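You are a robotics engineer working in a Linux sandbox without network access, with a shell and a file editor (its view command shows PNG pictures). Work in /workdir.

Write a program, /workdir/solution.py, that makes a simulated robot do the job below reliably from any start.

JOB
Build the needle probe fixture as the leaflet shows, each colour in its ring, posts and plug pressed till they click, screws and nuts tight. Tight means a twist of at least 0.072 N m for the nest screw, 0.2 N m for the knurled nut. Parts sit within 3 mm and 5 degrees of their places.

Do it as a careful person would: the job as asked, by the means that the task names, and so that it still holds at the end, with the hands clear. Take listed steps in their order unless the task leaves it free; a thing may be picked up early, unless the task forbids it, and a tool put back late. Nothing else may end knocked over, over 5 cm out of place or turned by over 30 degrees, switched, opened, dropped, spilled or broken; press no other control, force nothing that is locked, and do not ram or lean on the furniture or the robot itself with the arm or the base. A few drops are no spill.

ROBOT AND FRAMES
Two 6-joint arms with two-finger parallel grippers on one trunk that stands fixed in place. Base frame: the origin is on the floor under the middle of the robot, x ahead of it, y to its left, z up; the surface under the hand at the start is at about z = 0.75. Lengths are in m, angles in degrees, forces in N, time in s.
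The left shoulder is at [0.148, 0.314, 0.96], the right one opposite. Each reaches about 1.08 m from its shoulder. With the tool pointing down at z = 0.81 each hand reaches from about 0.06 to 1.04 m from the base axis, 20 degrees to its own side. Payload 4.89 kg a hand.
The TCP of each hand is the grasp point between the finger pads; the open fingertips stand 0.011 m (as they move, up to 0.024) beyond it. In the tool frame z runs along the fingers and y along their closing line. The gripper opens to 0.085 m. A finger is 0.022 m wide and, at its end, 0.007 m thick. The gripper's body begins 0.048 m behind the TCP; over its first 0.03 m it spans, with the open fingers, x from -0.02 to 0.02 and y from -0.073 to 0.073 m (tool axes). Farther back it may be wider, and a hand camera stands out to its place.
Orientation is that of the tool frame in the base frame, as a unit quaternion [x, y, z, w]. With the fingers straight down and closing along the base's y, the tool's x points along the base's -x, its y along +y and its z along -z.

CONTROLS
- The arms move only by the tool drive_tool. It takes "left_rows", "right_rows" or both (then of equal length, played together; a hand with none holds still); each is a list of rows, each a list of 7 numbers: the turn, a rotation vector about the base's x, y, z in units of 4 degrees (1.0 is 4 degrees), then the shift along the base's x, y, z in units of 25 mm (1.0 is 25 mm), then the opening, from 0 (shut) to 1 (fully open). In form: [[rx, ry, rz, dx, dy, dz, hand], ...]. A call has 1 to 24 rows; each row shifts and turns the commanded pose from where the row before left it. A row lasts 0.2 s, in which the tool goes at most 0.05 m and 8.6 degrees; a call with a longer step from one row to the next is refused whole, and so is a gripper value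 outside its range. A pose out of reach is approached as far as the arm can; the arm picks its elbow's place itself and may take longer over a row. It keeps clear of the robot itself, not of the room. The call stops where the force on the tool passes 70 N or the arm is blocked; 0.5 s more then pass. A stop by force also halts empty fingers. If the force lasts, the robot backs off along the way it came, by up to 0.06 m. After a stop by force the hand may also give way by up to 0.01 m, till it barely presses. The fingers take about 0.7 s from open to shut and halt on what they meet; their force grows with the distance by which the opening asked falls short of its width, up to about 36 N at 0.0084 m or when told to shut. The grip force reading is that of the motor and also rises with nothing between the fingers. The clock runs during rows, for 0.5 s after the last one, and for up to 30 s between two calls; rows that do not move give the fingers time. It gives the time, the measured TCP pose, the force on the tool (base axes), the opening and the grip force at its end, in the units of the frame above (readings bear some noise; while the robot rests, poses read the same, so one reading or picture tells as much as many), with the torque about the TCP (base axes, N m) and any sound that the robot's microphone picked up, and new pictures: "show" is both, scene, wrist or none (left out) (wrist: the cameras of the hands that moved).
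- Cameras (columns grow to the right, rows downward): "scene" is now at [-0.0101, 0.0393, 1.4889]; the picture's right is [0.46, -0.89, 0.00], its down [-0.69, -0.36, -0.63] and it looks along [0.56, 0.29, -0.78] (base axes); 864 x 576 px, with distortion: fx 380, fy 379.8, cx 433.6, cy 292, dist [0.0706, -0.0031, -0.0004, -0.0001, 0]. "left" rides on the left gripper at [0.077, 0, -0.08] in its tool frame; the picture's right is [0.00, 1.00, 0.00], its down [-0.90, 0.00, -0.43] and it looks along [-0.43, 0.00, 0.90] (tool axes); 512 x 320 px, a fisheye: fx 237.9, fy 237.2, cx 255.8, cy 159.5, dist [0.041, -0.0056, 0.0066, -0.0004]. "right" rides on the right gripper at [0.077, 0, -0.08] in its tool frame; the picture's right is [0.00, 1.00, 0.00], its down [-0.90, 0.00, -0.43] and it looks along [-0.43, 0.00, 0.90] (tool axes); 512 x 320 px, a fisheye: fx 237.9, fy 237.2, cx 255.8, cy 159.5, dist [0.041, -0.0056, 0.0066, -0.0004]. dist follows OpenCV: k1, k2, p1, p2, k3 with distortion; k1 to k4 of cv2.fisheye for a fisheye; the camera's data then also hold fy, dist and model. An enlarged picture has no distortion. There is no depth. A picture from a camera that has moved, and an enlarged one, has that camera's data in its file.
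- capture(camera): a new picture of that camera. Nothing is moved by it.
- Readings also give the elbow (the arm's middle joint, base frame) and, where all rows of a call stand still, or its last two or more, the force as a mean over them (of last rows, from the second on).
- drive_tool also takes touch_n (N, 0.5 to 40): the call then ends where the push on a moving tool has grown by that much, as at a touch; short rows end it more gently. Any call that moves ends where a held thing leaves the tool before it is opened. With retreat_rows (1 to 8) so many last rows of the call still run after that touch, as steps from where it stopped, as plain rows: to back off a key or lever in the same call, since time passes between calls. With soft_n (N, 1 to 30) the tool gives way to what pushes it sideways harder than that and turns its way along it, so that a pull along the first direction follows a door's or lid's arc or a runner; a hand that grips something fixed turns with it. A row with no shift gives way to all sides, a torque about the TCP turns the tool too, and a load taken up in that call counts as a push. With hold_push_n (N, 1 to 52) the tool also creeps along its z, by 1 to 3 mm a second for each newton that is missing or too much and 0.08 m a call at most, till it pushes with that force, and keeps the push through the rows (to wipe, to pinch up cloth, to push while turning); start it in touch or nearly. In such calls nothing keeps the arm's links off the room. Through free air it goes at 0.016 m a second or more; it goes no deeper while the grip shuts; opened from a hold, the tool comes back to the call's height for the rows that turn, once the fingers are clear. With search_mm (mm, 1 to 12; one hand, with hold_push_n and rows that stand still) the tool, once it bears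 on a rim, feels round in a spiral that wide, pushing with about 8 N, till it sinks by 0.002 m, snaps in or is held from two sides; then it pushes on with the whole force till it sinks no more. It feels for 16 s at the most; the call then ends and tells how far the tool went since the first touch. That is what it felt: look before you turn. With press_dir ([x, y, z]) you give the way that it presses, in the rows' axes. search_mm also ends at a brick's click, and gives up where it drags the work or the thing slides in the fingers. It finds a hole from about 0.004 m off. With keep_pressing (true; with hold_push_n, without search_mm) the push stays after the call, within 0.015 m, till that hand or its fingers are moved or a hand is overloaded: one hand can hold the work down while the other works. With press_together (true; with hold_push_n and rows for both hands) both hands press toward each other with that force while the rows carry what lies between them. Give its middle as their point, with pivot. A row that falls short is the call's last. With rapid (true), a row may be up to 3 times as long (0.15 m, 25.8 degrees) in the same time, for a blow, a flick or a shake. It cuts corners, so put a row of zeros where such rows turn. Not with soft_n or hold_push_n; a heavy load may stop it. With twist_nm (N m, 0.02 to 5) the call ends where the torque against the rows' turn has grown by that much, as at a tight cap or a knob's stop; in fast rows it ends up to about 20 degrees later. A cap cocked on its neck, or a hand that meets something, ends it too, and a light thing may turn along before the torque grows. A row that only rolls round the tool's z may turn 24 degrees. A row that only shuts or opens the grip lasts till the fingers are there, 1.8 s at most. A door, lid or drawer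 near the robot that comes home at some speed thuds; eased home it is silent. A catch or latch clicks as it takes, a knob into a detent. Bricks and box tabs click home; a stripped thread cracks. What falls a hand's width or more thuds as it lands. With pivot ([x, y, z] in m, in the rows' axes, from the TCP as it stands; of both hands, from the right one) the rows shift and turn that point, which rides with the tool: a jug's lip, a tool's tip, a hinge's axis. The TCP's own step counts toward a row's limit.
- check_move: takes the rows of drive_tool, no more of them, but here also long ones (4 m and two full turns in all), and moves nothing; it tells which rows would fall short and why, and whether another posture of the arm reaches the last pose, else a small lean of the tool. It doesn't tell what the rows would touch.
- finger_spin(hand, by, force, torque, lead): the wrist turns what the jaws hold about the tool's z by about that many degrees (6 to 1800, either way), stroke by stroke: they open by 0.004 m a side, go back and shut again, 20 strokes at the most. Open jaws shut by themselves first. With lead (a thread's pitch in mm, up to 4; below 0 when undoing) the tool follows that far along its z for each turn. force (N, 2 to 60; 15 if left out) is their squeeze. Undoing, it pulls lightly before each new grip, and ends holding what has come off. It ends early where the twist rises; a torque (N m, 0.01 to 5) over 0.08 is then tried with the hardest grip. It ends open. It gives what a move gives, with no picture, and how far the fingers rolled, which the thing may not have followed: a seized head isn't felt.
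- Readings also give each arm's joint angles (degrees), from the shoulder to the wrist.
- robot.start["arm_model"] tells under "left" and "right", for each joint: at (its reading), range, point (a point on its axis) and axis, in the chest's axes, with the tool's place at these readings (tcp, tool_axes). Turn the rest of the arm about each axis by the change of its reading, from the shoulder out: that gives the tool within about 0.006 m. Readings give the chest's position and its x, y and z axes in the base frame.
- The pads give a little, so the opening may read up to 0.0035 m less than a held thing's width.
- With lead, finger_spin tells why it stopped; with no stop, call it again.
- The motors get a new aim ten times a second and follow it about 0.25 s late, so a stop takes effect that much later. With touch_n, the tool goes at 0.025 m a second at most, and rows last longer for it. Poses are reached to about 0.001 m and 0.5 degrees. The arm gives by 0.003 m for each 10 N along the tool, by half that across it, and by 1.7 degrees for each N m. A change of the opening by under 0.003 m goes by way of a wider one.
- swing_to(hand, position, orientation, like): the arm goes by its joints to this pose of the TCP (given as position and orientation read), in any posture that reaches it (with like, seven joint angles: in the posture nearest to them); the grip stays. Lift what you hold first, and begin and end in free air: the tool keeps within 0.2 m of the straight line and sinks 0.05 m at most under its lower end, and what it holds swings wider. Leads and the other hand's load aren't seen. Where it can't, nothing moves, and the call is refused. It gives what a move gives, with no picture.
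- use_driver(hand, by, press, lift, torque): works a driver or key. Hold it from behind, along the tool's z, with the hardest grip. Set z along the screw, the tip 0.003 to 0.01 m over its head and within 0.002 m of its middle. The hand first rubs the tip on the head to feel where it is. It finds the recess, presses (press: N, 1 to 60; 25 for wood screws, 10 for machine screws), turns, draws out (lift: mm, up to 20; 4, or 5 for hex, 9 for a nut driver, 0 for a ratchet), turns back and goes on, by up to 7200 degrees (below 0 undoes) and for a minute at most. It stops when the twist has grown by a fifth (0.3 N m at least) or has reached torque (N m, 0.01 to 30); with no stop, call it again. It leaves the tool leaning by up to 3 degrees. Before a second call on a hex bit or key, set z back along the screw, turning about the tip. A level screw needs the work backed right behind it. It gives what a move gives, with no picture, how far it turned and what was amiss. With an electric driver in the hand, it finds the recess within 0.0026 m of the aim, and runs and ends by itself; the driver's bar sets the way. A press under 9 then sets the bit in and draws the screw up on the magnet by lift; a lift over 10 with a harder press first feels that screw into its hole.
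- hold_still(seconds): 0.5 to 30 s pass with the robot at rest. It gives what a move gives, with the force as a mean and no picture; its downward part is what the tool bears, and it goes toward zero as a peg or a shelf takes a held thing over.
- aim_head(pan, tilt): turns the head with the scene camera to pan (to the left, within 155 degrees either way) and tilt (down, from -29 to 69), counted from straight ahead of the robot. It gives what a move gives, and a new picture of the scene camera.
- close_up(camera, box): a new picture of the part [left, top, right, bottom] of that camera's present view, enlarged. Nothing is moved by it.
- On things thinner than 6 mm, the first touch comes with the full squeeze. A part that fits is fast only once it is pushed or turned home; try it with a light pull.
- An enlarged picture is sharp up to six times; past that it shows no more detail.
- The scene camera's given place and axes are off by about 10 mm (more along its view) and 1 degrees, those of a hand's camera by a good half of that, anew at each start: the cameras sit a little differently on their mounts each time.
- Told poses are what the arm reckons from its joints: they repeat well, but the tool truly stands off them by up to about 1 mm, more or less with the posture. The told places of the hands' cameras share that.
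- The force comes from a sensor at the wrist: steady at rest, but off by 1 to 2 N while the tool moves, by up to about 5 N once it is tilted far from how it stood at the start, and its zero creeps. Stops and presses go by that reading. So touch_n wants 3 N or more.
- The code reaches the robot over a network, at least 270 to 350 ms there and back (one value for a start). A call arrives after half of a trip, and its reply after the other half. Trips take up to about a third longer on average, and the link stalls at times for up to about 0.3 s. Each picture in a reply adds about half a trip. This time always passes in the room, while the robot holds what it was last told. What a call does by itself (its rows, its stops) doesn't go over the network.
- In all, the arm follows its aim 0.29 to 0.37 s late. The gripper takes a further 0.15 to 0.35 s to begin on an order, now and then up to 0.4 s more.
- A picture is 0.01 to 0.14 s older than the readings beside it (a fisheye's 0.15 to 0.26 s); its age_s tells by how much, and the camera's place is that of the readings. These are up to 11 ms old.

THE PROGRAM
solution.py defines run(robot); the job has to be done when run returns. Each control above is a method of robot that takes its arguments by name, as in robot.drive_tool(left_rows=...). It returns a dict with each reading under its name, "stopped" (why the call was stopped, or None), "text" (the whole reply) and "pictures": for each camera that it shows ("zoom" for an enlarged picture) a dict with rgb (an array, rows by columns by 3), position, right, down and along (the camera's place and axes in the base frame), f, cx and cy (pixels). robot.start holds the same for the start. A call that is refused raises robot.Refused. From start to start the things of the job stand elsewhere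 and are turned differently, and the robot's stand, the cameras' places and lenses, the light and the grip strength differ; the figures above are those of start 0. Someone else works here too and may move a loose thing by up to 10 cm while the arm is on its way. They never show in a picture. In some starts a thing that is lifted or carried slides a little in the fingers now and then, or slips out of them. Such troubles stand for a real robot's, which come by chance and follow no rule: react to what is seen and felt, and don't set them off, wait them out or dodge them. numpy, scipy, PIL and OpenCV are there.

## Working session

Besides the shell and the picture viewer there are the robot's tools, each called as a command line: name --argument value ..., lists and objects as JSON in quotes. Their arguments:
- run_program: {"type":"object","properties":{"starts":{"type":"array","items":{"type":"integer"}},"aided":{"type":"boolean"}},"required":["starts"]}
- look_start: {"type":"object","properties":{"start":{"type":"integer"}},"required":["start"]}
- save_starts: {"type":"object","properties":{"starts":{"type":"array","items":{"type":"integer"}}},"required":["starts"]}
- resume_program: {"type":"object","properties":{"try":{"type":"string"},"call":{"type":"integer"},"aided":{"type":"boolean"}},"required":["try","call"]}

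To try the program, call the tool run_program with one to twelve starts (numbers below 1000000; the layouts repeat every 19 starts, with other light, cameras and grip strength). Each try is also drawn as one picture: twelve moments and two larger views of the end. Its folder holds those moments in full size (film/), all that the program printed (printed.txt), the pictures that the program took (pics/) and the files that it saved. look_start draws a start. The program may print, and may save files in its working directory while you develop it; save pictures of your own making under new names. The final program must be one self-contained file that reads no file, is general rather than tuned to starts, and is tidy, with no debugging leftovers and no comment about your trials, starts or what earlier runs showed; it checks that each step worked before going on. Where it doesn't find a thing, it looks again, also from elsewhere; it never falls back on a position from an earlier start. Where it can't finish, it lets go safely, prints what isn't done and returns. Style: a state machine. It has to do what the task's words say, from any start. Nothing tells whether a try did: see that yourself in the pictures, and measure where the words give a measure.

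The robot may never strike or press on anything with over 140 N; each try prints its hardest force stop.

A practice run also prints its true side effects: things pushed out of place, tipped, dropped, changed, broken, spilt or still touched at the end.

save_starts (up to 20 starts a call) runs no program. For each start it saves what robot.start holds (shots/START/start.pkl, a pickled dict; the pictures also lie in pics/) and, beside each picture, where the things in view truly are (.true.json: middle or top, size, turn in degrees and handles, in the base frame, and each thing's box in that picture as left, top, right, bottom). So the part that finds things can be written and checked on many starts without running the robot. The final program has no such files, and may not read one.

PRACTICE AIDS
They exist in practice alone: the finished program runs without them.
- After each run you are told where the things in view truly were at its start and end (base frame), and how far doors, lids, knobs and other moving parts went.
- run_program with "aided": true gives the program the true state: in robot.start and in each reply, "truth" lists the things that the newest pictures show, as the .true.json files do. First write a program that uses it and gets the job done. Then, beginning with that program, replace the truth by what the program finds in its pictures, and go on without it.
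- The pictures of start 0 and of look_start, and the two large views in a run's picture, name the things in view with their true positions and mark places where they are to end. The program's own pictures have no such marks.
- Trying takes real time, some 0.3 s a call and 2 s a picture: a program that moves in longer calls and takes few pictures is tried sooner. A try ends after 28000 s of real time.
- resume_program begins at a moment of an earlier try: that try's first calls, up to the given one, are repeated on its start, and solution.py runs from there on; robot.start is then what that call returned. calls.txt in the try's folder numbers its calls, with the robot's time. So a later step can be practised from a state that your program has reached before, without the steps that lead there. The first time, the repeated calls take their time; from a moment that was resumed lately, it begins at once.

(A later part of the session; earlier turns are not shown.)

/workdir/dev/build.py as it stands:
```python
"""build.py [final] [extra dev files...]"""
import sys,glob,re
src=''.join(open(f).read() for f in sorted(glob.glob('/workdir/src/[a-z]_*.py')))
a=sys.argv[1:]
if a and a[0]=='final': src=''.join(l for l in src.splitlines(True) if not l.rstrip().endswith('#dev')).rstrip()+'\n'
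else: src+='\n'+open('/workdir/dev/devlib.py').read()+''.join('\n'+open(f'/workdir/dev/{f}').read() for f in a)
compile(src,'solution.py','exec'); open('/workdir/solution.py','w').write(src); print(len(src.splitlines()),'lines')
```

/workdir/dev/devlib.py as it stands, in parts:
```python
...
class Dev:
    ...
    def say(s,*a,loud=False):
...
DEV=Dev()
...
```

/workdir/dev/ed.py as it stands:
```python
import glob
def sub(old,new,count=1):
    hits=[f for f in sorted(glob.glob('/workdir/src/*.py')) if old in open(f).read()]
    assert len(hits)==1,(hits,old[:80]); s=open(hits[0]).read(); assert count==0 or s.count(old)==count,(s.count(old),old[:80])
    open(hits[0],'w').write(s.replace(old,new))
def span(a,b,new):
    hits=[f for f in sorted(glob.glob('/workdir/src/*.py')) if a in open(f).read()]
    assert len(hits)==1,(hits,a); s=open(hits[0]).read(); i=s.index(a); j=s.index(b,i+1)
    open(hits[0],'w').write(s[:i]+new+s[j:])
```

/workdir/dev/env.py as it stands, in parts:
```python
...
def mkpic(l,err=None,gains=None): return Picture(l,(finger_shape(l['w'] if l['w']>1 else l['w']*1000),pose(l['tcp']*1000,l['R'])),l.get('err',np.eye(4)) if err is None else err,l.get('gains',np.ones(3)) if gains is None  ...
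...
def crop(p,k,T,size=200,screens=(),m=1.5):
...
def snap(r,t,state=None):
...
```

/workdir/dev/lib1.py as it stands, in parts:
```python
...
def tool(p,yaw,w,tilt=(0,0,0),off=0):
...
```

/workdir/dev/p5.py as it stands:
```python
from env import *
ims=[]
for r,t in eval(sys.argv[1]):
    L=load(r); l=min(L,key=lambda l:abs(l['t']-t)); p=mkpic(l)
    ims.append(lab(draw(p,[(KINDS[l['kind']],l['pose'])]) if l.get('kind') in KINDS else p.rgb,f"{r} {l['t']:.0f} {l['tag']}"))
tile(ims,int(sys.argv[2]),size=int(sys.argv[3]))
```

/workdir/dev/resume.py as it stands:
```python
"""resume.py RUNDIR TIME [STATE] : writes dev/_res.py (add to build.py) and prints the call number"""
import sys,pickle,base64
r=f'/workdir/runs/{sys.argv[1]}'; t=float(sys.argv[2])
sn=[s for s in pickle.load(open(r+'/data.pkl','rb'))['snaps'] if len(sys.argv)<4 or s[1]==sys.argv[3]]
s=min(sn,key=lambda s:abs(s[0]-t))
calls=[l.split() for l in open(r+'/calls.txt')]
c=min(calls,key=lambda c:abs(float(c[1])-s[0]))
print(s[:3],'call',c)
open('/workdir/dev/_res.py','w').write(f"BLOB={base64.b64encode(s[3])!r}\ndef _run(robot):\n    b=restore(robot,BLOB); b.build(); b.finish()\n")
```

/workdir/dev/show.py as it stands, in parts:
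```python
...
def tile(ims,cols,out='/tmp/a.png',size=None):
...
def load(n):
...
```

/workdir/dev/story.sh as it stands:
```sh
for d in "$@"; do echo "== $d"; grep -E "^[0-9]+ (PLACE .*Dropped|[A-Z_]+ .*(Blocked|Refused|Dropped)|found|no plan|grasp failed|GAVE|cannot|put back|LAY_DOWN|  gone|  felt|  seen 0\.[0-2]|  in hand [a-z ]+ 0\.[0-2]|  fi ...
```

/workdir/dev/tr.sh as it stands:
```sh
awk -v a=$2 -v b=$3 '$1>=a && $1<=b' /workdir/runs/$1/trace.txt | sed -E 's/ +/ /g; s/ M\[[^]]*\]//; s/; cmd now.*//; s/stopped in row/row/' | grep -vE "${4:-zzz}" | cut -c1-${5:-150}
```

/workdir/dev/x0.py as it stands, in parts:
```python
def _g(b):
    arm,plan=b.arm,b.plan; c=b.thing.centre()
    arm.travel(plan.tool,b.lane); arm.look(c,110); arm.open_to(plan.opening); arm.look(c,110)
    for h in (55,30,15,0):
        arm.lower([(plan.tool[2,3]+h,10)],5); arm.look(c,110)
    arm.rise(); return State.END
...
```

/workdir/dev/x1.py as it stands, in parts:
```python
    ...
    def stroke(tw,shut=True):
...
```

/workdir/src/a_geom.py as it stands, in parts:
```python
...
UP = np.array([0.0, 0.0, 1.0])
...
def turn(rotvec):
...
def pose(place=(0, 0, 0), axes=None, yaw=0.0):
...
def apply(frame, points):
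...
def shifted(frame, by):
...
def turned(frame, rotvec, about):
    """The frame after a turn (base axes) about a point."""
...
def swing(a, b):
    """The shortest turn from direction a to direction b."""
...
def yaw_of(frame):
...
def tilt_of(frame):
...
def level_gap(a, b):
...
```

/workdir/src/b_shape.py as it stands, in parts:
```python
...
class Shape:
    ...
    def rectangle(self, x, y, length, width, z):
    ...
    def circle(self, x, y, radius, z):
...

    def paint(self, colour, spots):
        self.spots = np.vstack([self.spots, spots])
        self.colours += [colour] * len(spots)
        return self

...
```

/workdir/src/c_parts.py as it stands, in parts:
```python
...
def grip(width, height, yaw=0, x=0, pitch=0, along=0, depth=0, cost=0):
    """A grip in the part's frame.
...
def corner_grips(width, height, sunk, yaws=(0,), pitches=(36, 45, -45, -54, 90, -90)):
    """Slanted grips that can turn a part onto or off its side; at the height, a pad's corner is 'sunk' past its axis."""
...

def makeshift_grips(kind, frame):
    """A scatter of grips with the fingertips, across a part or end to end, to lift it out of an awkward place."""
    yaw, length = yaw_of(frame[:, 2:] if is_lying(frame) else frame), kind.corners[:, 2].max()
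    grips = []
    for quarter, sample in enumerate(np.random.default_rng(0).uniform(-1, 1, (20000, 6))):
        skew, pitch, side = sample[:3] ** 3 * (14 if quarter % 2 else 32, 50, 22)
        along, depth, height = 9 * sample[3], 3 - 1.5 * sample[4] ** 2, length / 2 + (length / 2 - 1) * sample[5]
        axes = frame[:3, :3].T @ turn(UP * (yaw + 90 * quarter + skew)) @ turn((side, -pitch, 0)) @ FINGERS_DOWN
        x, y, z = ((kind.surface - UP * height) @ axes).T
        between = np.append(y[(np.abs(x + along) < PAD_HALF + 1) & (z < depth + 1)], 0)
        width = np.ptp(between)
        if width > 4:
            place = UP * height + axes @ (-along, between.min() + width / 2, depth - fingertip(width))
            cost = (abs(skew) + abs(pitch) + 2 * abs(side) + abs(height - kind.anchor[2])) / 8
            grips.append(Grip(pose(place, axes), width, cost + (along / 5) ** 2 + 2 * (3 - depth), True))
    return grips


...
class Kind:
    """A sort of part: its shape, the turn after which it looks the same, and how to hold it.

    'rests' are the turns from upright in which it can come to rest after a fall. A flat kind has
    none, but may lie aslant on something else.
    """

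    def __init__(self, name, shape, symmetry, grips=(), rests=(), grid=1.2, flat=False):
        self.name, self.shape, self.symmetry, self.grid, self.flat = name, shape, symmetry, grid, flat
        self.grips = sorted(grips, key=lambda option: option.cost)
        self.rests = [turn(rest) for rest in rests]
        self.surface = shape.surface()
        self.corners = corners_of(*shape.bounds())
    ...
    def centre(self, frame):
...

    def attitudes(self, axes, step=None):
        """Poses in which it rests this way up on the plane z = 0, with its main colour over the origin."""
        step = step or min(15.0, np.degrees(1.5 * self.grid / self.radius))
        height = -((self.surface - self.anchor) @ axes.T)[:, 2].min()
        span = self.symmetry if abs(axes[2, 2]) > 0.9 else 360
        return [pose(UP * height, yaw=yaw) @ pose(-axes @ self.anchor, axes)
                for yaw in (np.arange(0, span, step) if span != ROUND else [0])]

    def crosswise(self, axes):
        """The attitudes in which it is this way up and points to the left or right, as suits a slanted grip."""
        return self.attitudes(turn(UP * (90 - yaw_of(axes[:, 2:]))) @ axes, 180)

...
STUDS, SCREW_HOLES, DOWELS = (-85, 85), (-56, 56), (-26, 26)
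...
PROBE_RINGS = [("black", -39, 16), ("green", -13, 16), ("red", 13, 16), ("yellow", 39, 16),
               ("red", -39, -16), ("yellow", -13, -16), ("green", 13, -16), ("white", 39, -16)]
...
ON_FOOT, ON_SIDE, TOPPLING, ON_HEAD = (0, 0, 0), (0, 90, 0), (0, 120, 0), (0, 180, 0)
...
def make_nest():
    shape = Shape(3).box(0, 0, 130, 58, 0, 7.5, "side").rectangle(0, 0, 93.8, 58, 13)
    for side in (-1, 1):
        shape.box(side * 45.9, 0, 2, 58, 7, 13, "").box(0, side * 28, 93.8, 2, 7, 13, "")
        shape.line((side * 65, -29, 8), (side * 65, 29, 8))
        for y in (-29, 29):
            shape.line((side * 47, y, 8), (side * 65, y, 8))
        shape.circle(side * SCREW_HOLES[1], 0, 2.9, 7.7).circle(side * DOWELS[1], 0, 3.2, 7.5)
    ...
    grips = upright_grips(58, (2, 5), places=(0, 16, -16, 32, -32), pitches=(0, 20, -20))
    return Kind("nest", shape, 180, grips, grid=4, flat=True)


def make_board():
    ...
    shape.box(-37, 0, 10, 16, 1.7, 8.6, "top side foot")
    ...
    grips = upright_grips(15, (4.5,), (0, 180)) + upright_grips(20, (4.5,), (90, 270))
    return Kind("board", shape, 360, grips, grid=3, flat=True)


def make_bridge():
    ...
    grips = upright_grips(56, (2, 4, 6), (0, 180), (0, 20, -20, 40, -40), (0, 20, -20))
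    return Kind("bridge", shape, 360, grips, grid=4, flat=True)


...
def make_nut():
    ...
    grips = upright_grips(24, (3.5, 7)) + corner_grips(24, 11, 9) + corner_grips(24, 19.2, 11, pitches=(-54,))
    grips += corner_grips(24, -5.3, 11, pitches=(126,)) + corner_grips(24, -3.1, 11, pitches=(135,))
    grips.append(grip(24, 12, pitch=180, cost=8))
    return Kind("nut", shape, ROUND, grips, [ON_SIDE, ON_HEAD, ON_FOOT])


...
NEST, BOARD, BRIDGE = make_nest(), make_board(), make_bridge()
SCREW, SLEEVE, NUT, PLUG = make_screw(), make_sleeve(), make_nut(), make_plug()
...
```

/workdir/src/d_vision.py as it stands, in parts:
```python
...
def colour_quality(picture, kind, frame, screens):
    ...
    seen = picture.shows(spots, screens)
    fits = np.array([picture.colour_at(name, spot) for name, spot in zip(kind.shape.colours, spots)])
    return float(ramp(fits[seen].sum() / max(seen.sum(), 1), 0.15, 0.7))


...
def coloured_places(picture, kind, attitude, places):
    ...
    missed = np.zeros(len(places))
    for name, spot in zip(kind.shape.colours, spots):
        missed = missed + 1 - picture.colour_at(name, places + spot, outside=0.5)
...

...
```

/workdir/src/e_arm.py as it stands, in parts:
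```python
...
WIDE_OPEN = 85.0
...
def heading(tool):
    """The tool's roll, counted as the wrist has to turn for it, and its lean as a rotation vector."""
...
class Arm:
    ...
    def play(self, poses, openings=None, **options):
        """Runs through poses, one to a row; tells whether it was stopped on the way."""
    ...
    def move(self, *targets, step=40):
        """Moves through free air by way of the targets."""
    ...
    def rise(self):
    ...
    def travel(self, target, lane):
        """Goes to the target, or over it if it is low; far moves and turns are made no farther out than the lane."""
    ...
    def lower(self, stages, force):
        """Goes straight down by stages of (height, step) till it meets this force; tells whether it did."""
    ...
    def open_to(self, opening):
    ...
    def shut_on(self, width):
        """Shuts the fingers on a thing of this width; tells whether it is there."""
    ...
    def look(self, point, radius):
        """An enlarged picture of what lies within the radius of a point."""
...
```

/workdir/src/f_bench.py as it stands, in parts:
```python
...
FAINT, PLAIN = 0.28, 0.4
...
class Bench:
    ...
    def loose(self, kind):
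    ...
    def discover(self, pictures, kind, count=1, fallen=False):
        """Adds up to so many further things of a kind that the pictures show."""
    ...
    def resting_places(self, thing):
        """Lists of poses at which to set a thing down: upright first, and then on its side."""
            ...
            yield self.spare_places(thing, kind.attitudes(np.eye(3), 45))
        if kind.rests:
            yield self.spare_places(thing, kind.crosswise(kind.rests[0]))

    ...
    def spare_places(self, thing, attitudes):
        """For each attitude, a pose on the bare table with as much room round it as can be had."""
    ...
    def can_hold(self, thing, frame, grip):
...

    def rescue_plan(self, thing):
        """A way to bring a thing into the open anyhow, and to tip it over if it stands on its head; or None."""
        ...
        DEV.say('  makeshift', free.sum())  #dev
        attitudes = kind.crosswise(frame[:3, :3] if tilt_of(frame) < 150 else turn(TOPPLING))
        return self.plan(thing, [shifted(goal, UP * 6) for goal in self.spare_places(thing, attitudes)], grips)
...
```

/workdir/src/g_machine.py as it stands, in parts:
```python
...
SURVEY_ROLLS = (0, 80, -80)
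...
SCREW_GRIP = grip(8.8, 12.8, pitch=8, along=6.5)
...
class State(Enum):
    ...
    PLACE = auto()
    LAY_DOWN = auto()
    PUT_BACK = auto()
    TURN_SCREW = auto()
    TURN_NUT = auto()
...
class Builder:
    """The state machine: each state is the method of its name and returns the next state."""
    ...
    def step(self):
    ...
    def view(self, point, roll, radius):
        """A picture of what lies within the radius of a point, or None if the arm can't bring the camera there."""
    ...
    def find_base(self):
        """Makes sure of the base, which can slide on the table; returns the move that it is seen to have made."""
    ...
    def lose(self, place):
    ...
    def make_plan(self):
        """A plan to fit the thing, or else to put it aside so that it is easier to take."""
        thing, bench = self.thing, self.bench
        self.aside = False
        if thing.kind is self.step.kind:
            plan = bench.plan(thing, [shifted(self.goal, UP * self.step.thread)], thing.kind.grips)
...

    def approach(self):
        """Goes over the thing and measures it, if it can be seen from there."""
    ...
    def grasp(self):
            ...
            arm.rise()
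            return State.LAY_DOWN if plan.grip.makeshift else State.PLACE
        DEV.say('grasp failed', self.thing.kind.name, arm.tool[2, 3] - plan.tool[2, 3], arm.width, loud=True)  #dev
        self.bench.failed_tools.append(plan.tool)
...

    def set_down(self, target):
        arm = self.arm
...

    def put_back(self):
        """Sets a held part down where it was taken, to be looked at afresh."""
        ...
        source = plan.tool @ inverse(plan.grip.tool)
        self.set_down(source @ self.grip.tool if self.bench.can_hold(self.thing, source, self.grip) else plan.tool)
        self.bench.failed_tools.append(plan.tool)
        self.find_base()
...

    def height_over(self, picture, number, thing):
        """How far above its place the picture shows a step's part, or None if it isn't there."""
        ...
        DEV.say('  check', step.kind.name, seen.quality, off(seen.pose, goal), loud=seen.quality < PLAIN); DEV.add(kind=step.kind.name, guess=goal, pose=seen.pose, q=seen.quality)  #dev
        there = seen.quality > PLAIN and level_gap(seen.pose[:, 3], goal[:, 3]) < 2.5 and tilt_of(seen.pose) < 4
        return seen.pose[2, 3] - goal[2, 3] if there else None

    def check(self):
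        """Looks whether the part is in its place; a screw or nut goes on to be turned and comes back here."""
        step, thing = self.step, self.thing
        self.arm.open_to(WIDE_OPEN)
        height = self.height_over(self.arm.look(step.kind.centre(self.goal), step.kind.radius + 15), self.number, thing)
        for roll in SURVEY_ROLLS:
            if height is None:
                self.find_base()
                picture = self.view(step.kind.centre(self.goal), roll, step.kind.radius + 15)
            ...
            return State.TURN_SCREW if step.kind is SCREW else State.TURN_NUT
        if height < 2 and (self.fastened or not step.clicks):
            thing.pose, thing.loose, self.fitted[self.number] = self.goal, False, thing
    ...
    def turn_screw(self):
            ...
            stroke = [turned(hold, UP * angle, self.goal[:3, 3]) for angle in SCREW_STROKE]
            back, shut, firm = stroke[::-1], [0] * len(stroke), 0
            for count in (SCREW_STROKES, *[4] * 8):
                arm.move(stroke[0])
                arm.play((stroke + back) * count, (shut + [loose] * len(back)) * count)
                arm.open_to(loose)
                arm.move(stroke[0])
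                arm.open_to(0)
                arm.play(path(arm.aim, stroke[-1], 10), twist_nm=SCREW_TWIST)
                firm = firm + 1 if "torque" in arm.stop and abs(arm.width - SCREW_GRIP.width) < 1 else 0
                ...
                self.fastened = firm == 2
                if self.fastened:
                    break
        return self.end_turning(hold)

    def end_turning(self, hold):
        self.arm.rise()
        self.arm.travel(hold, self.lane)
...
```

View /tmp/a.png

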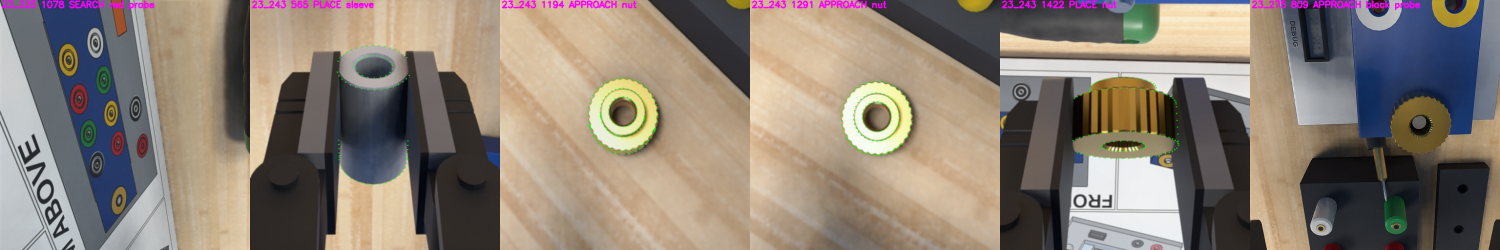

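```bash
cd /workdir/dev; grep -h "check screw" ../runs/018*/trace.txt | sed -E 's/\[ ?/ /' | awk '{printf $4"/"$7" "}'; echo; grep -h "  fitted" ../runs/0{18,19,20,22,23}*/trace.txt | awk '{k=$(NF-2); n[k]++; if(!(k in lo)||$NF<lo[k])lo[k]=$NF; if($NF>hi[k])hi[k]=$NF} END{for(k in n)print k,n[k],lo[k],hi[k]}'
cat > e1.py <<'E'
from ed import *
sub('''    grips += corner_grips(24, -5.3, 11, pitches=(126,)) + corner_grips(24, -3.1, 11, pitches=(135,))
''','''    grips += corner_grips(24, -5, 11.5, pitches=(126,))
''')
sub('''def makeshift_grips(kind, frame):''','''def turning_grips(kind):
    """Slanted grips at either end of a flat part that lies upside down."""
    half_length, half_width, thickness = kind.shape.boxes[0][1]
    return [grip(2 * half_width, thickness / 2, yaw, (10 - half_length) * side * (-1 if yaw else 1), side * pitch,
                 -side * 7.4, 2.6) for yaw, side, pitch in product((0, 180), (1, -1), (120, 127, 134))]


def makeshift_grips(kind, frame):''')
sub('        if width > 4:\n','        if 4 < width < 70:\n')
sub(''''rests' are the turns from upright in which it can come to rest after a fall. A flat kind has
    none, but may lie aslant on something else.''',''''rests' are the turns from upright in which it can come to rest after a fall. A flat kind may
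    also lie aslant on something else.''')
sub('''    def attitudes(self''','''    def is_upturned(self, frame):
        return self.flat and tilt_of(frame) > 90

    def colours(self, frame):
        """The colour of each of the shape's spots; flat parts are plain underneath."""
        colours = self.shape.colours
        return colours[:1] * len(colours) if self.is_upturned(frame) else colours

    def attitudes(self''')
sub('yaw_of(axes[:, 2:]))) @ axes, 180)','yaw_of(axes if self.flat else axes[:, 2:]))) @ axes, 180)')
sub('for name, spot in zip(kind.shape.colours, spots)])','for name, spot in zip(kind.colours(frame), spots)])')
sub('for name, spot in zip(kind.shape.colours, spots):','for name, spot in zip(kind.colours(attitude), spots):')
sub('''    def paint(self, colour''','''    def underside(self, holes=()):
        """Adds the edges that the first box, with holes of (x, y, radius), shows only from below."""
        self.rectangle(0, 0, *(2 * self.boxes[0][1][:2] - 0.7), 0)
        for hole in holes:
            self.circle(*hole, 0)
        return self

    def paint(self, colour''')
sub('''    return Kind("nest", shape, 180, grips, grid=4, flat=True)''','''    shape.underside([(x, 0, 3) for x in SCREW_HOLES + DOWELS])
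    return Kind("nest", shape, 180, grips, [ON_HEAD, ON_FOOT], grid=4, flat=True)''')
sub('''    return Kind("board", shape, 360, grips, grid=3, flat=True)''','''    return Kind("board", shape.underside(), 360, grips, [ON_HEAD, ON_FOOT], grid=3, flat=True)''')
sub('''    return Kind("bridge", shape, 360, grips, grid=4, flat=True)''','''    shape.underside([(x, 0, 5.3) for x in STUDS] + [(x, y, 3.6) for _, x, y in PROBE_RINGS])
    return Kind("bridge", shape, 360, grips, [ON_HEAD, ON_FOOT], grid=4, flat=True)''')
sub('        if kind.rests:\n','        if not kind.flat:\n')
sub('''    def rescue_plan(self''','''    def turning_plan(self, thing):
        """A way to stand an upturned flat thing on one end, leaning to the side on which it will be upright; or None."""
        kind = thing.kind
        goals = [turned(place, -side * 76 * place[:3, 1], apply(place, (side * kind.corners[0, 0], 0, 0)))
                 for place in self.spare_places(thing, kind.attitudes(np.eye(3), 30)) for side in (1, -1)]
        return self.plan(thing, goals, turning_grips(kind))

    def rescue_plan(self''')
sub('frame[:3, :3] if tilt_of(frame) < 150 else','frame[:3, :3] if kind.flat or tilt_of(frame) < 150 else')
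span('''        self.aside = False
        if thing.kind is self.step.kind:''','''    def approach''','''        plan = None
        if thing.kind is self.step.kind:
            plan = bench.plan(thing, [shifted(self.goal, UP * self.step.thread)], thing.kind.grips)
        self.aside = not plan
        if thing.kind.is_upturned(thing.pose):
            plan = bench.turning_plan(thing)
        return plan or bench.resting_plan(thing) or bench.rescue_plan(thing)

''')
sub('''    def turning_plan(self''','''    def resting_plan(self, thing):
        """A way to set a thing down where it is easier to take, or None."""
        plans = (self.plan(thing, goals, thing.kind.grips) for goals in self.resting_places(thing))
        return next(filter(None, plans), None)

    def turning_plan(self''')
sub('''            return State.LAY_DOWN if plan.grip.makeshift else State.PLACE
''','''            if plan.grip.makeshift:
                return State.LAY_DOWN
            return State.TURN_OVER if self.thing.kind.is_upturned(self.thing.pose) else State.PLACE
''')
sub('''    LAY_DOWN = auto()
''','''    LAY_DOWN = auto()
    TURN_OVER = auto()
''')
span('''    def set_down(self''','''    def put_back''','''    def touch_down(self, target):
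        self.arm.travel(target, self.lane)
        self.arm.lower([(target[2, 3] + 35, 10), (target[2, 3] - 10, 2)], 4)

    def let_go(self):
        self.arm.open_to(self.plan.opening)
        self.arm.rise()

    def lay_down(self):
        """Sets a part that is held anyhow down in the open, to be looked at afresh."""
        self.touch_down(self.plan.goal @ self.grip.tool)
        self.let_go()
        self.bench.trails[self.thing.kind].append(self.thing.centre())
        return self.lose(self.thing.kind.centre(self.plan.goal))

    def turn_over(self):
        """Stands an upturned part on its far end and eases it down, letting it swivel between the pads."""
        arm, goal = self.arm, self.plan.goal
        self.touch_down(goal @ self.grip.tool)
        foot, pads = min(apply(goal, self.thing.kind.corners), key=lambda corner: corner[2]), apply(arm.aim, (0, 0, 15))
        arc = (foot + turn(part * swing(goal[:3, 2], UP)) @ (pads - foot) for part in np.linspace(0, 1, 24))
        arm.play([shifted(arm.aim, point - pads) for point in arc if point[2] > self.bench.table + 22], touch_n=12)
        self.let_go()
        return self.lose((foot + arm.tool[:3, 3]) / 2)

''')
sub('''        self.set_down(source @ self.grip.tool if self.bench.can_hold(self.thing, source, self.grip) else plan.tool)
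''','''        self.touch_down(source @ self.grip.tool if self.bench.can_hold(self.thing, source, self.grip) else plan.tool)
        self.let_go()
''')
sub('''        arm.open_to(plan.opening)
        arm.rise()
        return self.lose(self.thing.centre())''','''        self.let_go()
        return self.lose(self.thing.centre())''')
sub('''        there = seen.quality > PLAIN and level_gap(seen.pose[:, 3], goal[:, 3]) < 2.5 and tilt_of(seen.pose) < 4
        return seen.pose[2, 3] - goal[2, 3] if there else None
''','''        height, there = seen.pose[2, 3] - goal[2, 3], level_gap(seen.pose[:, 3], goal[:, 3]) < 2.5
        plain = seen.quality > (0.5 if step.kind is SCREW else PLAIN)  # an empty hole looks somewhat like a screw
        return height if plain and there and height > -2.5 and tilt_of(seen.pose) < 4 else None
''')
E
python3 e1.py; cat > p6.py <<'E'
from env import *
r='23_201'; b=snap(r,337,'SEARCH'); L=load(r); P=[mkpic(L[i]) for i in (44,45,46)]; t=time.time()
b.bench.discover(P,BOARD,fallen=True); print(time.time()-t); th=b.thing=b.bench.loose(BOARD)[0]; print(th.pose)
tile([crop(p,BOARD,th.pose,300) for p in P],3)
for k in (BOARD,NEST,BRIDGE):
  for yaw in (0,45,90,135):
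    th.kind=k; T=th.pose; th.pose=turned(T,UP*yaw,th.centre()) if k is BOARD else pose((500,-100,750),yaw=yaw)@k.attitudes(k.rests[0])[0]
    t=time.time(); p=b.make_plan(); print(k.name,yaw,p and (round(p.cost),p.grip.makeshift,heading(p.tool),heading(p.goal@p.grip.tool),round(tilt_of(p.goal)),p.goal[:3,3]),round(time.time()-t)); th.pose=T
E
python3 p6.py | sed 's/np.float64//g; s/array//g' | cut -c1-220
```

```text
0.70/3. 0.54/0.2 0.64/3.8 0.56/0.7 0.59/1. 0.70/3. 0.50/0.4 0.62/2.8 0.49/1. 0.74/2.7 0.47/0.4 0.76/3.6 0.49/1.4 0.69/2.8 0.51/-0.3 0.71/3. 0.64/0.5 
nut 6 -0.28 0.64
board 14 0.24 1.50
probe 53 -1.54 1.06
bridge 12 -0.14 0.68
nest 16 -0.34 0.55
post 4 -1.33 
plug 2 -0.64 1.22
screw 8 -0.28 1.42
sleeve 27 -0.16 1.69
  cand board [(0.75, 502, 822, 765, 179), (0.75, 502, 822, 765, 179), (0.75, 502, 822, 765, 179), (0.75, 502, 822, 765, 179), (0.75, 502, 822, 765, 179), (0.75, 502, 822, 765, 179), (0.75, 502, 822, 765, 179), (0.75, 502
13.169258117675781
[[  0.19  -0.98   0.01 502.2 ]
 [ -0.98  -0.19   0.01 822.15]
 [ -0.    -0.02  -1.   766.35]
 [  0.     0.     0.     1.  ]]
board 0 (40, False, ((101.05859752761651), ([45.56,  7.92, -0.  ])), ((7.105427357601002e-15), ([ 0., 58., -0.])), 76, ([427.4 , 636.  , 791.92])) 1
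board 45 (38, False, ((-33.808256468577746), ([34.39, 49.46, -0.  ])), ((0.0), ([ -0., -44.,   0.])), 76, ([492.6 , 636.  , 791.92])) 1
board 90 (34, False, ((11.191743531422226), ([-10.66,  59.29,   0.  ])), ((0.0), ([ -0., -44.,   0.])), 76, ([492.6 , 636.  , 791.92])) 1
  makeshift 5483
board 135 (7, True, ((27.34887344739164), ([-0.1 , -0.05,  0.  ])), ((61.65771535166583), ([-0.05, -0.1 ,  0.  ])), 179, ([460.03, 636.01, 771.85])) 6
nest 0 (41, False, ((-1.0658141036401503e-14), ([ 0., 46., -0.])), ((-3.552713678800501e-15), ([  0., -58.,   0.])), 76, ([525.28, 204.  , 813.26])) 0
nest 45 (39, False, ((45.000000000000036), ([-37.48,  37.48,   0.  ])), ((7.105427357601002e-15), ([ -0., -51.,   0.])), 76, ([525.28, 204.  , 813.26])) 0
nest 90 (40, False, ((90.0), ([-46.,   0.,   0.])), ((-3.552713678800501e-15), ([  0., -58.,   0.])), 76, ([525.28, 204.  , 813.26])) 0
  makeshift 3545
nest 135 (5, True, ((-26.303858055623174), ([-0.09, -0.14,  0.  ])), ((-71.30385805562318), ([-0.17, -0.03,  0.  ])), 180, ([476. , 172. , 769.2])) 5
  makeshift 3412
bridge 0 (4, True, ((-180.0054347366834), ([ 0.08, -0.35,  0.  ])), ((89.99456526331662), ([-0.35, -0.08,  0.  ])), 180, ([460. , 204. , 768.2])) 4
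bridge 45 (45, False, ((45.0), ([-32.53,  32.53,   0.  ])), ((-1.0658141036401503e-14), ([  0., -58.,   0.])), 76, ([870.18, -68.  , 845.14])) 0
bridge 90 (44, False, ((90.0), ([-46.,   0.,   0.])), ((-1.0658141036401503e-14), ([  0., -58.,   0.])), 76, ([870.18, -68.  , 845.14])) 0
  makeshift 3412
bridge 135 (5, True, ((-24.423979093843634), ([ 0.42, -0.24,  0.  ])), ((-69.42397909384367), ([ 0.13, -0.47,  0.  ])), 180, ([460. , 204. , 768.2])) 5
```

View /tmp/a.png

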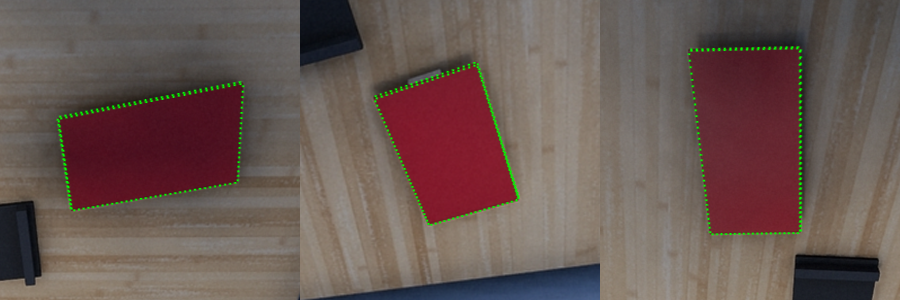

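```bash
cd /workdir/dev; cat > e1.py <<'E'
from ed import *
span('''        height, there = seen.pose[2, 3]''','''    def check(self''','''        height, centred = seen.pose[2, 3] - goal[2, 3], level_gap(seen.pose[:, 3], goal[:, 3]) < 2.5
        return height if seen.quality > least and centred and height > -2.3 and tilt_of(seen.pose) < 4 else None

''')
sub('def height_over(self, picture, number, thing):','def height_over(self, picture, number, thing, least=PLAIN):')
span('''        self.arm.open_to(WIDE_OPEN)
        height = self.height_over''','''        if height is None:
            DEV.say('check failed''','''        middle, radius, least = step.kind.centre(self.goal), step.kind.radius + 15, FAINT if self.fastened else PLAIN
        self.arm.open_to(WIDE_OPEN)
        height = self.height_over(self.arm.look(middle, radius), self.number, thing, least)
        for roll in SURVEY_ROLLS:
            if height is None:
                self.find_base()
                picture = self.view(step.kind.centre(self.goal), roll, radius)
                height = picture and self.height_over(picture, self.number, thing, least)
''')
sub('if height < 2 and (self.fastened','if height < 2.5 and (self.fastened')
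sub('''            back, shut, firm = stroke[::-1], [0] * len(stroke), 0
''','''            back, shut, firm = stroke[::-1], [0] * len(stroke), 0
            arm.move(stroke[0])
            there = arm.shut_on(SCREW_GRIP.width)
            arm.open_to(loose)
            if not there:
                arm.rise()
                return self.lose(self.goal[:3, 3])
''')
sub('''                arm.move(stroke[0])
                arm.play((stroke + back)''','''                arm.play((stroke + back)''')
sub('''                if self.fastened:
                    break
        return self.end_turning(hold)

    def end_turning''','''                if self.fastened:
                    break
                arm.move(stroke[0])
        return self.end_turning(hold)

    def end_turning''')
E
python3 e1.py; sed -i 's/^c=min(calls.*/c=min(calls,key=lambda c:abs(float(c[1])-s[0])); i=calls.index(c)\nwhile i+1<len(calls) and calls[i+1][3]=="close_up" and s[1] not in ("CHECK",): i+=1; c=calls[i]/' resume.py; python3 resume.py 023_start201 322 GRASP; cat > x0.py <<'E'
_choose=Builder.choose
Builder.choose=lambda b: State.END if UNTIL in b.fitted else _choose(b)
UNTIL=3
E
python3 build.py x0.py _res.py
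```

```text
(322.4, 'GRASP', 3) call ['123', '322.8', 's', 'close_up']
2001 lines
```

resume_program --try "023_start201" --call 123 --aided true

```text
start 201: the program ran to its end; ended at 531 s after 61 calls; force stops 0; side effects: none; picture: runs/025_start201/film.png
truly, at the start (base frame, m): board nest middle [0.601, 0.551, 0.756], turned -67.0 degrees; target board middle [0.53, 0.758, 0.769], turned 157.0 degrees; probe bridge middle [0.846, 0.63, 0.756], turned 152.0 degrees; red needle probe middle [0.641, 0.14, 0.783], turned -99.0 degrees; yellow needle probe middle [0.594, 0.111, 0.783], turned -99.0 degrees; green needle probe middle [0.629, 0.069, 0.783], turned -99.0 degrees; white needle probe middle [0.605, 0.183, 0.783], turned -99.0 degrees; black needle probe middle [0.588, 0.076, 0.783], turned -99.0 degrees; green needle probe middle [0.647, 0.176, 0.783], turned -99.0 degrees; red needle probe middle [0.599, 0.147, 0.783], turned -99.0 degrees; yellow needle probe middle [0.635, 0.105, 0.783], turned -99.0 degrees; spacer sleeve middle [0.496, 0.509, 0.765], turned 26.0 degrees; spacer sleeve middle [0.801, 0.447, 0.765], turned -68.0 degrees; knurled nut middle [0.532, 0.042, 0.757], turned 115.0 degrees; knurled nut middle [0.622, -0.012, 0.757], turned -41.0 degrees; red binding post middle [0.565, 0.282, 0.765], turned 87.0 degrees
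truly, at the end (base frame, m): board nest middle [0.68, 0.35, 0.769], turned -90.0 degrees; target board middle [0.68, 0.35, 0.779], turned -90.0 degrees; probe bridge middle [0.846, 0.63, 0.756], turned 152.0 degrees; red needle probe middle [0.641, 0.14, 0.783], turned -99.0 degrees; yellow needle probe middle [0.594, 0.111, 0.783], turned -99.0 degrees; green needle probe middle [0.629, 0.069, 0.783], turned -99.0 degrees; white needle probe middle [0.605, 0.183, 0.783], turned -99.0 degrees; black needle probe middle [0.588, 0.076, 0.783], turned -99.0 degrees; green needle probe middle [0.647, 0.176, 0.783], turned -99.0 degrees; red needle probe middle [0.599, 0.147, 0.783], turned -99.0 degrees; yellow needle probe middle [0.635, 0.105, 0.783], turned -99.0 degrees; spacer sleeve middle [0.496, 0.509, 0.765], turned 26.0 degrees; spacer sleeve middle [0.801, 0.447, 0.765], turned -68.0 degrees; nest screw middle [0.68, 0.406, 0.77], turned -22.0 degrees; nest screw middle [0.75, 0.339, 0.753], turned 53.0 degrees; knurled nut middle [0.532, 0.042, 0.757], turned 115.0 degrees
Not done: sleeve, sleeve, bridge, nut, nut, black probe, green probe, red probe, yellow probe, red probe, yellow probe, green probe, white probe, plug, black post, red post
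sim 530 real 243 cpu 63
```

```bash
cd /workdir/dev; grep -A9 "TURN_OVER" ../runs/025_start201/trace.txt | sed -E 's/ +/ /g; s/ M\[[^]]*\]//; s/; cmd now.*//' | cut -c1-140; python3 build.py; timeout 400 python3 v2.py 11_1
```

```text
403 TURN_OVER 3 board
409 . [487.3 603.7 919.2] y0 l58 w49.9 g40.9 F[-2.3, 0.4, -2.1] 
416 . [487.3 603.9 828.8] y0 l58 w49.9 g40.6 F[-2.7, 0.7, -0.8] stopped in row 24 : TOUCH
420 . [534. 604. 780.5] y0 l58 w49.9 g40.5 F[-2.4, 0.5, 0.7] 
422 . [533.9 604. 780.6] y-0 l58 w63.7 g0.1 F[-3.3, 1.1, -1.2] 
424 . [533.4 603.9 864.3] y0 l58 w63.7 g0.1 F[-2.8, -0.2, -1.5] 
424 CHOOSE 3 board
424 SEARCH 3 board
428 . [451. 616.7 957.8] y-0 l12 w85.1 g0.2 F[-0.1, 0.4, -0.4] 
428 pic 6 SEARCH board
1993 lines
11_1 p0.76 r0.80 g0.66 b0.41 y0.77 y0.73 r0.68 r0.71 g0.68 w0.75; bridge 0.88; nest 0.90 (margin 0.53 q0.36); board 0.76; plug 0.74; nut 0.79 0.76 (margin 0.55 q0.29); red post 0.73 (margin 0.50 q0.28); black post 0.85 (margin 0.48 q0.43); sleeve 0.88 0.79 (margin 0.60 q0.39); screw 0.60 0.59 (margin 0.17 q0.43) 36s
```

run_program --starts '[304,305,306,307]'

```text
start 304: the program ran to its end; ended at 1667 s after 476 calls; force stops 0; side effects: none; picture: runs/026_start304/film.png
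truly, at the start (base frame, m): board nest middle [0.639, 0.542, 0.756], turned -82.0 degrees; target board middle [0.82, 0.54, 0.758], turned -95.0 degrees; probe bridge middle [0.45, 0.455, 0.756], turned 24.0 degrees; red needle probe middle [0.587, 0.154, 0.783], turned -81.0 degrees; yellow needle probe middle [0.551, 0.112, 0.783], turned -81.0 degrees; green needle probe middle [0.598, 0.083, 0.783], turned -81.0 degrees; white needle probe middle [0.54, 0.183, 0.783], turned -81.0 degrees; black needle probe middle [0.557, 0.076, 0.783], turned -81.0 degrees; green needle probe middle [0.581, 0.19, 0.783], turned -81.0 degrees; red needle probe middle [0.546, 0.148, 0.783], turned -81.0 degrees; yellow needle probe middle [0.593, 0.119, 0.783], turned -81.0 degrees; spacer sleeve middle [0.569, 0.269, 0.765], turned 104.0 degrees; spacer sleeve middle [0.458, 0.565, 0.765], turned 163.0 degrees; nest screw middle [0.668, 0.056, 0.758], turned 69.0 degrees; knurled nut middle [0.489, 0.279, 0.757], turned 3.0 degrees; knurled nut middle [0.783, 0.0, 0.757], turned 26.0 degrees
truly, at the end (base frame, m): board nest middle [0.678, 0.35, 0.769], turned 89.0 degrees; target board middle [0.678, 0.349, 0.779], turned 89.0 degrees; probe bridge middle [0.678, 0.35, 0.799], turned -91.0 degrees; red needle probe middle [0.694, 0.337, 0.8], turned 31.0 degrees; yellow needle probe middle [0.662, 0.363, 0.8], turned -30.0 degrees; green needle probe middle [0.694, 0.363, 0.8], turned 30.0 degrees; white needle probe middle [0.661, 0.311, 0.8], turned -30.0 degrees; black needle probe middle [0.694, 0.389, 0.8], turned -46.0 degrees; green needle probe middle [0.662, 0.337, 0.8], turned -31.0 degrees; red needle probe middle [0.662, 0.389, 0.8], turned -45.0 degrees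; yellow needle probe middle [0.693, 0.311, 0.8], turned 0.0 degrees; spacer sleeve middle [0.678, 0.435, 0.778], turned 102.0 degrees; spacer sleeve middle [0.678, 0.265, 0.778], turned 162.0 degrees; nest screw middle [0.678, 0.406, 0.767], turned 133.0 degrees; knurled nut middle [0.678, 0.265, 0.812], turned -26.0 degrees; knurled nut middle [0.678, 0.435, 0.812], turned 0.0 degrees
The fixture is built.
sim 1667 real 2940 cpu 109

start 305: the program ran to its end; ended at 1664 s after 479 calls; force stops 0; side effects: none; picture: runs/026_start305/film.png
truly, at the start (base frame, m): board nest middle [0.601, 0.415, 0.756], turned -34.0 degrees; target board middle [0.612, 0.632, 0.758], turned 90.0 degrees; probe bridge middle [0.724, 0.594, 0.763], turned -85.0 degrees; red needle probe middle [0.746, 0.163, 0.783], turned -107.0 degrees; yellow needle probe middle [0.695, 0.141, 0.783], turned -107.0 degrees; green needle probe middle [0.724, 0.094, 0.783], turned -107.0 degrees; white needle probe middle [0.716, 0.209, 0.783], turned -107.0 degrees; black needle probe middle [0.684, 0.106, 0.783], turned -107.0 degrees; green needle probe middle [0.756, 0.197, 0.783], turned -107.0 degrees; red needle probe middle [0.706, 0.175, 0.783], turned -107.0 degrees; yellow needle probe middle [0.735, 0.128, 0.783], turned -107.0 degrees; spacer sleeve middle [0.655, 0.512, 0.765], turned 171.0 degrees; spacer sleeve middle [0.871, 0.502, 0.765], turned 17.0 degrees; nest screw middle [0.624, 0.066, 0.758], turned 130.0 degrees; knurled nut middle [0.708, 0.002, 0.757], turned -75.0 degrees; knurled nut middle [0.62, 0.277, 0.757], turned -172.0 degrees
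truly, at the end (base frame, m): board nest middle [0.779, 0.349, 0.769], turned -91.0 degrees; target board middle [0.779, 0.35, 0.779], turned -90.0 degrees; probe bridge middle [0.779, 0.35, 0.799], turned -90.0 degrees; red needle probe middle [0.795, 0.337, 0.8], turned 150.0 degrees; yellow needle probe middle [0.763, 0.363, 0.8], turned -150.0 degrees; green needle probe middle [0.796, 0.363, 0.8], turned 150.0 degrees; white needle probe middle [0.763, 0.311, 0.8], turned -150.0 degrees; black needle probe middle [0.795, 0.389, 0.8], turned -135.0 degrees; green needle probe middle [0.763, 0.337, 0.8], turned -60.0 degrees; red needle probe middle [0.763, 0.389, 0.8], turned -135.0 degrees; yellow needle probe middle [0.795, 0.311, 0.8], turned 180.0 degrees; spacer sleeve middle [0.779, 0.435, 0.778], turned 172.0 degrees; spacer sleeve middle [0.78, 0.265, 0.778], turned 16.0 degrees; nest screw middle [0.779, 0.406, 0.767], turned -165.0 degrees; knurled nut middle [0.779, 0.265, 0.812], turned -101.0 degrees; knurled nut middle [0.779, 0.435, 0.812], turned 163.0 degrees
The fixture is built.
sim 1663 real 3009 cpu 119

start 306: the program ran to its end; ended at 3221 s after 861 calls; force stops 0; side effects: none; picture: runs/026_start306/film.png
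truly, at the start (base frame, m): board nest middle [0.564, 0.444, 0.756], turned -119.0 degrees; target board middle [0.659, 0.811, 0.758], turned 131.0 degrees; probe bridge middle [0.872, 0.675, 0.766], turned 38.0 degrees; red needle probe middle [0.767, 0.108, 0.783], turned -92.0 degrees; yellow needle probe middle [0.724, 0.074, 0.783], turned -92.0 degrees; green needle probe middle [0.764, 0.036, 0.783], turned -92.0 degrees; white needle probe middle [0.726, 0.146, 0.783], turned -92.0 degrees; black needle probe middle [0.722, 0.038, 0.783], turned -92.0 degrees; green needle probe middle [0.768, 0.144, 0.783], turned -92.0 degrees; red needle probe middle [0.725, 0.11, 0.783], turned -92.0 degrees; yellow needle probe middle [0.766, 0.072, 0.783], turned -92.0 degrees; spacer sleeve middle [0.643, 0.212, 0.765], turned -111.0 degrees; spacer sleeve middle [0.644, 0.272, 0.765], turned 74.0 degrees; nest screw middle [0.65, 0.013, 0.758], turned 50.0 degrees; knurled nut middle [0.961, 0.027, 0.757], turned -123.0 degrees; knurled nut middle [0.677, -0.038, 0.757], turned -128.0 degrees
truly, at the end (base frame, m): board nest middle [0.779, 0.349, 0.769], turned -91.0 degrees; target board middle [0.78, 0.35, 0.779], turned -91.0 degrees; probe bridge middle [0.779, 0.349, 0.799], turned -91.0 degrees; red needle probe middle [0.795, 0.336, 0.8], turned -60.0 degrees; yellow needle probe middle [0.763, 0.363, 0.8], turned -46.0 degrees; green needle probe middle [0.796, 0.362, 0.8], turned -61.0 degrees; white needle probe middle [0.763, 0.31, 0.8], turned -46.0 degrees; black needle probe middle [0.796, 0.388, 0.8], turned -135.0 degrees; green needle probe middle [0.763, 0.337, 0.8], turned -45.0 degrees; red needle probe middle [0.764, 0.389, 0.8],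 turned -135.0 degrees; yellow needle probe middle [0.795, 0.31, 0.8], turned 6.0 degrees; spacer sleeve middle [0.78, 0.434, 0.778], turned -112.0 degrees; spacer sleeve middle [0.779, 0.264, 0.778], turned 101.0 degrees; knurled nut middle [0.78, 0.435, 0.812], turned -125.0 degrees; knurled nut middle [0.778, 0.265, 0.812], turned -156.0 degrees; red binding post middle [0.728, 0.412, 0.77], turned 101.0 degrees
The fixture is built.
sim 3221 real 6558 cpu 134

start 307: the program ran to its end; ended at 2374 s after 665 calls; force stops 0; side effects: none; picture: runs/026_start307/film.png
truly, at the start (base frame, m): board nest middle [0.625, 0.555, 0.756], turned -90.0 degrees; target board middle [0.528, 0.566, 0.758], turned -5.0 degrees; probe bridge middle [0.738, 0.554, 0.765], turned -43.0 degrees; red needle probe middle [0.652, 0.147, 0.783], turned -95.0 degrees; yellow needle probe middle [0.607, 0.115, 0.783], turned -95.0 degrees; green needle probe middle [0.646, 0.076, 0.783], turned -95.0 degrees; white needle probe middle [0.613, 0.187, 0.783], turned -95.0 degrees; black needle probe middle [0.605, 0.079, 0.783], turned -95.0 degrees; green needle probe middle [0.655, 0.183, 0.783], turned -95.0 degrees; red needle probe middle [0.61, 0.151, 0.783], turned -95.0 degrees; yellow needle probe middle [0.649, 0.112, 0.783], turned -95.0 degrees; spacer sleeve middle [0.82, 0.276, 0.765], turned 103.0 degrees; spacer sleeve middle [0.486, 0.426, 0.765], turned -167.0 degrees; nest screw middle [0.464, 0.215, 0.758], turned 120.0 degrees; knurled nut middle [0.557, 0.01, 0.757], turned -133.0 degrees; knurled nut middle [0.549, 0.318, 0.757], turned 160.0 degrees
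truly, at the end (base frame, m): board nest middle [0.678, 0.349, 0.769], turned 90.0 degrees; target board middle [0.679, 0.35, 0.779], turned -90.0 degrees; probe bridge middle [0.679, 0.35, 0.799], turned -90.0 degrees; red needle probe middle [0.694, 0.337, 0.8], turned 150.0 degrees; yellow needle probe middle [0.662, 0.363, 0.8], turned -20.0 degrees; green needle probe middle [0.694, 0.363, 0.8], turned 150.0 degrees; white needle probe middle [0.662, 0.311, 0.8], turned -134.0 degrees; black needle probe middle [0.695, 0.389, 0.8], turned -135.0 degrees; green needle probe middle [0.663, 0.337, 0.8], turned -135.0 degrees; red needle probe middle [0.662, 0.388, 0.8], turned -135.0 degrees; yellow needle probe middle [0.695, 0.311, 0.8], turned -165.0 degrees; spacer sleeve middle [0.678, 0.434, 0.778], turned 103.0 degrees; spacer sleeve middle [0.678, 0.265, 0.778], turned -167.0 degrees; knurled nut middle [0.679, 0.265, 0.812], turned -156.0 degrees; knurled nut middle [0.678, 0.435, 0.812], turned 140.0 degrees; red binding post middle [0.626, 0.411, 0.77], turned -42.0 degrees
The fixture is built.
sim 2374 real 3906 cpu 339
```

```bash
cd /workdir/dev; grep -h "board" ../runs/026_start304/trace.txt | cut -c1-260; for s in 304 305 306 307; do echo == $s; sed -E 's/ +/ /g' ../runs/026_start$s/notes.txt | grep -v " cal " | cut -c1-70 | tr '\n' ';'; echo; done; python3 p5.py "[('26_304',t) for t in [l['t'] for l in load('26_304') if l.get('kind')=='board']]" 3 350
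```

```text
70   cand board [(0.7, 820, 539, 750, 1), (0.69, 820, 540, 750, 2), (0.69, 820, 540, 751, 1), (0.65, 819, 540, 753, 1), (0.64, 819, 539, 752, 1), (0.63, 822, 540, 750, 2), (0.62, 816, 541, 755, 1), (0.6, 815, 539, 755, 1)]
656 APPROACH 3 board
665    pic 26 APPROACH board
665 GRASP 3 board
679 PLACE 3 board
686    pic 27 PLACE board
686   in hand board 0.47 [ 1.5 -0.3  0.2 -0.2 -0.4 -0.1]
686    pic 28 PLACE board
694   seat board 1.04
698 CHECK 3 board
700    pic 29 CHECK board
700   check board 0.67 [ 0.  -0.1  0.8 -0.2 -0.  -0.1]
700   fitted board True 0.78
700 CHOOSE 3 board
== 304
70 stock 23;805 seat bridge 10.81;1020 nut 2 True 5.96;1230 nut 2 True 4.61;1238 seen 0.39 [ 0.3 -0.5 0. 0. 0. -0. ];1607 in hand red post 0.59 [-7.3 0.1 4.5 -0.4 -6.3 0. ];1620 press False 3.31;1622 in hand red post 0.60 [-6.8 0.2 4.3 -0.2 -6.3 0. ];1639 felt -4.57;1660 review [];
== 305
71 stock 23;686 seat board 3.51;1008 nut 2 True 6.15;1217 nut 2 True 5.22;1318 seat red probe 16.82;1552 in hand black post 0.63 [-6.6 -1.1 6.1 0.1 -3.8 0. ];1566 press False 1.45;1568 in hand black post 0.60 [-6.3 -1.3 6.2 0.1 -3.8 -0. ];1581 press False 1.13;1656 review [];
== 306
70 stock 23;618 stroke 48 0;640 stroke 4 0;662 stroke 4 0;685 stroke 4 0;708 stroke 4 0;730 stroke 4 0;752 stroke 4 0;774 stroke 4 0;797 stroke 4 0;1000 stroke 48 0;1021 stroke 4 0;1067 stroke 4 0;1089 stroke 4 0;1111 stroke 4 0;1133 stroke 4 0;1155 stroke 4 0;1177 stroke 4 0;1375 stroke 48 0;1397 stroke 4 0;1420 stroke 4 0;1442 stroke 4 0;1463 stroke 4 0;1485 stroke 4 0;1506 stroke 4 0;1529 stroke 4 0;1552 stroke 4 0;1750 stroke 48 0;1772 stroke 4 0;1795 stroke 4 0;1819 stroke 4 0;1841 stroke 4 0;1864 stroke 4 0;1887 stroke 4 0;1909 stroke 4 0;1931 stroke 4 0;2126 stroke 48 0;2150 stroke 4 0;2231 seat board 3.53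;2255 GRASP sleeve Dropped() [644.7 271.7 881.2];2347 found sleeve 1 [644.3 271.9 766.6] 0.25;2413 in hand bridge 0.82 [ 0.2 0.6 2.8 -0.4 0. -0.1];2631 nut 2 True 5.28;2838 nut 2 True 7.72;3216 review [];
== 307
72 stock 23;155 grasp failed nest 2.94 53.20;213 found nest 1 [643.8 539.1 758.3] 0.12;260 PLACE nest Dropped() [680.7 350. 821.8];544 seen 0.16 [ 2.2 -0.6 0. 0. 0. -0. ];550 found screw 4 [977.7 237.6 754.4] 87.69;564 seen 0.15 [ 1.6 0.2 0. -0. -0. 3.6];969 found screw 13 [463.9 214.8 761.3] 0.00;1236 stroke 4 0;1260 stroke 4 0;1284 stroke 4 0;1330 stroke 4 0;1416 seat board 4.38;1744 nut 2 True 6.78;1958 nut 2 True 7.27;2096 seat yellow probe 17.31;2368 review [];
```

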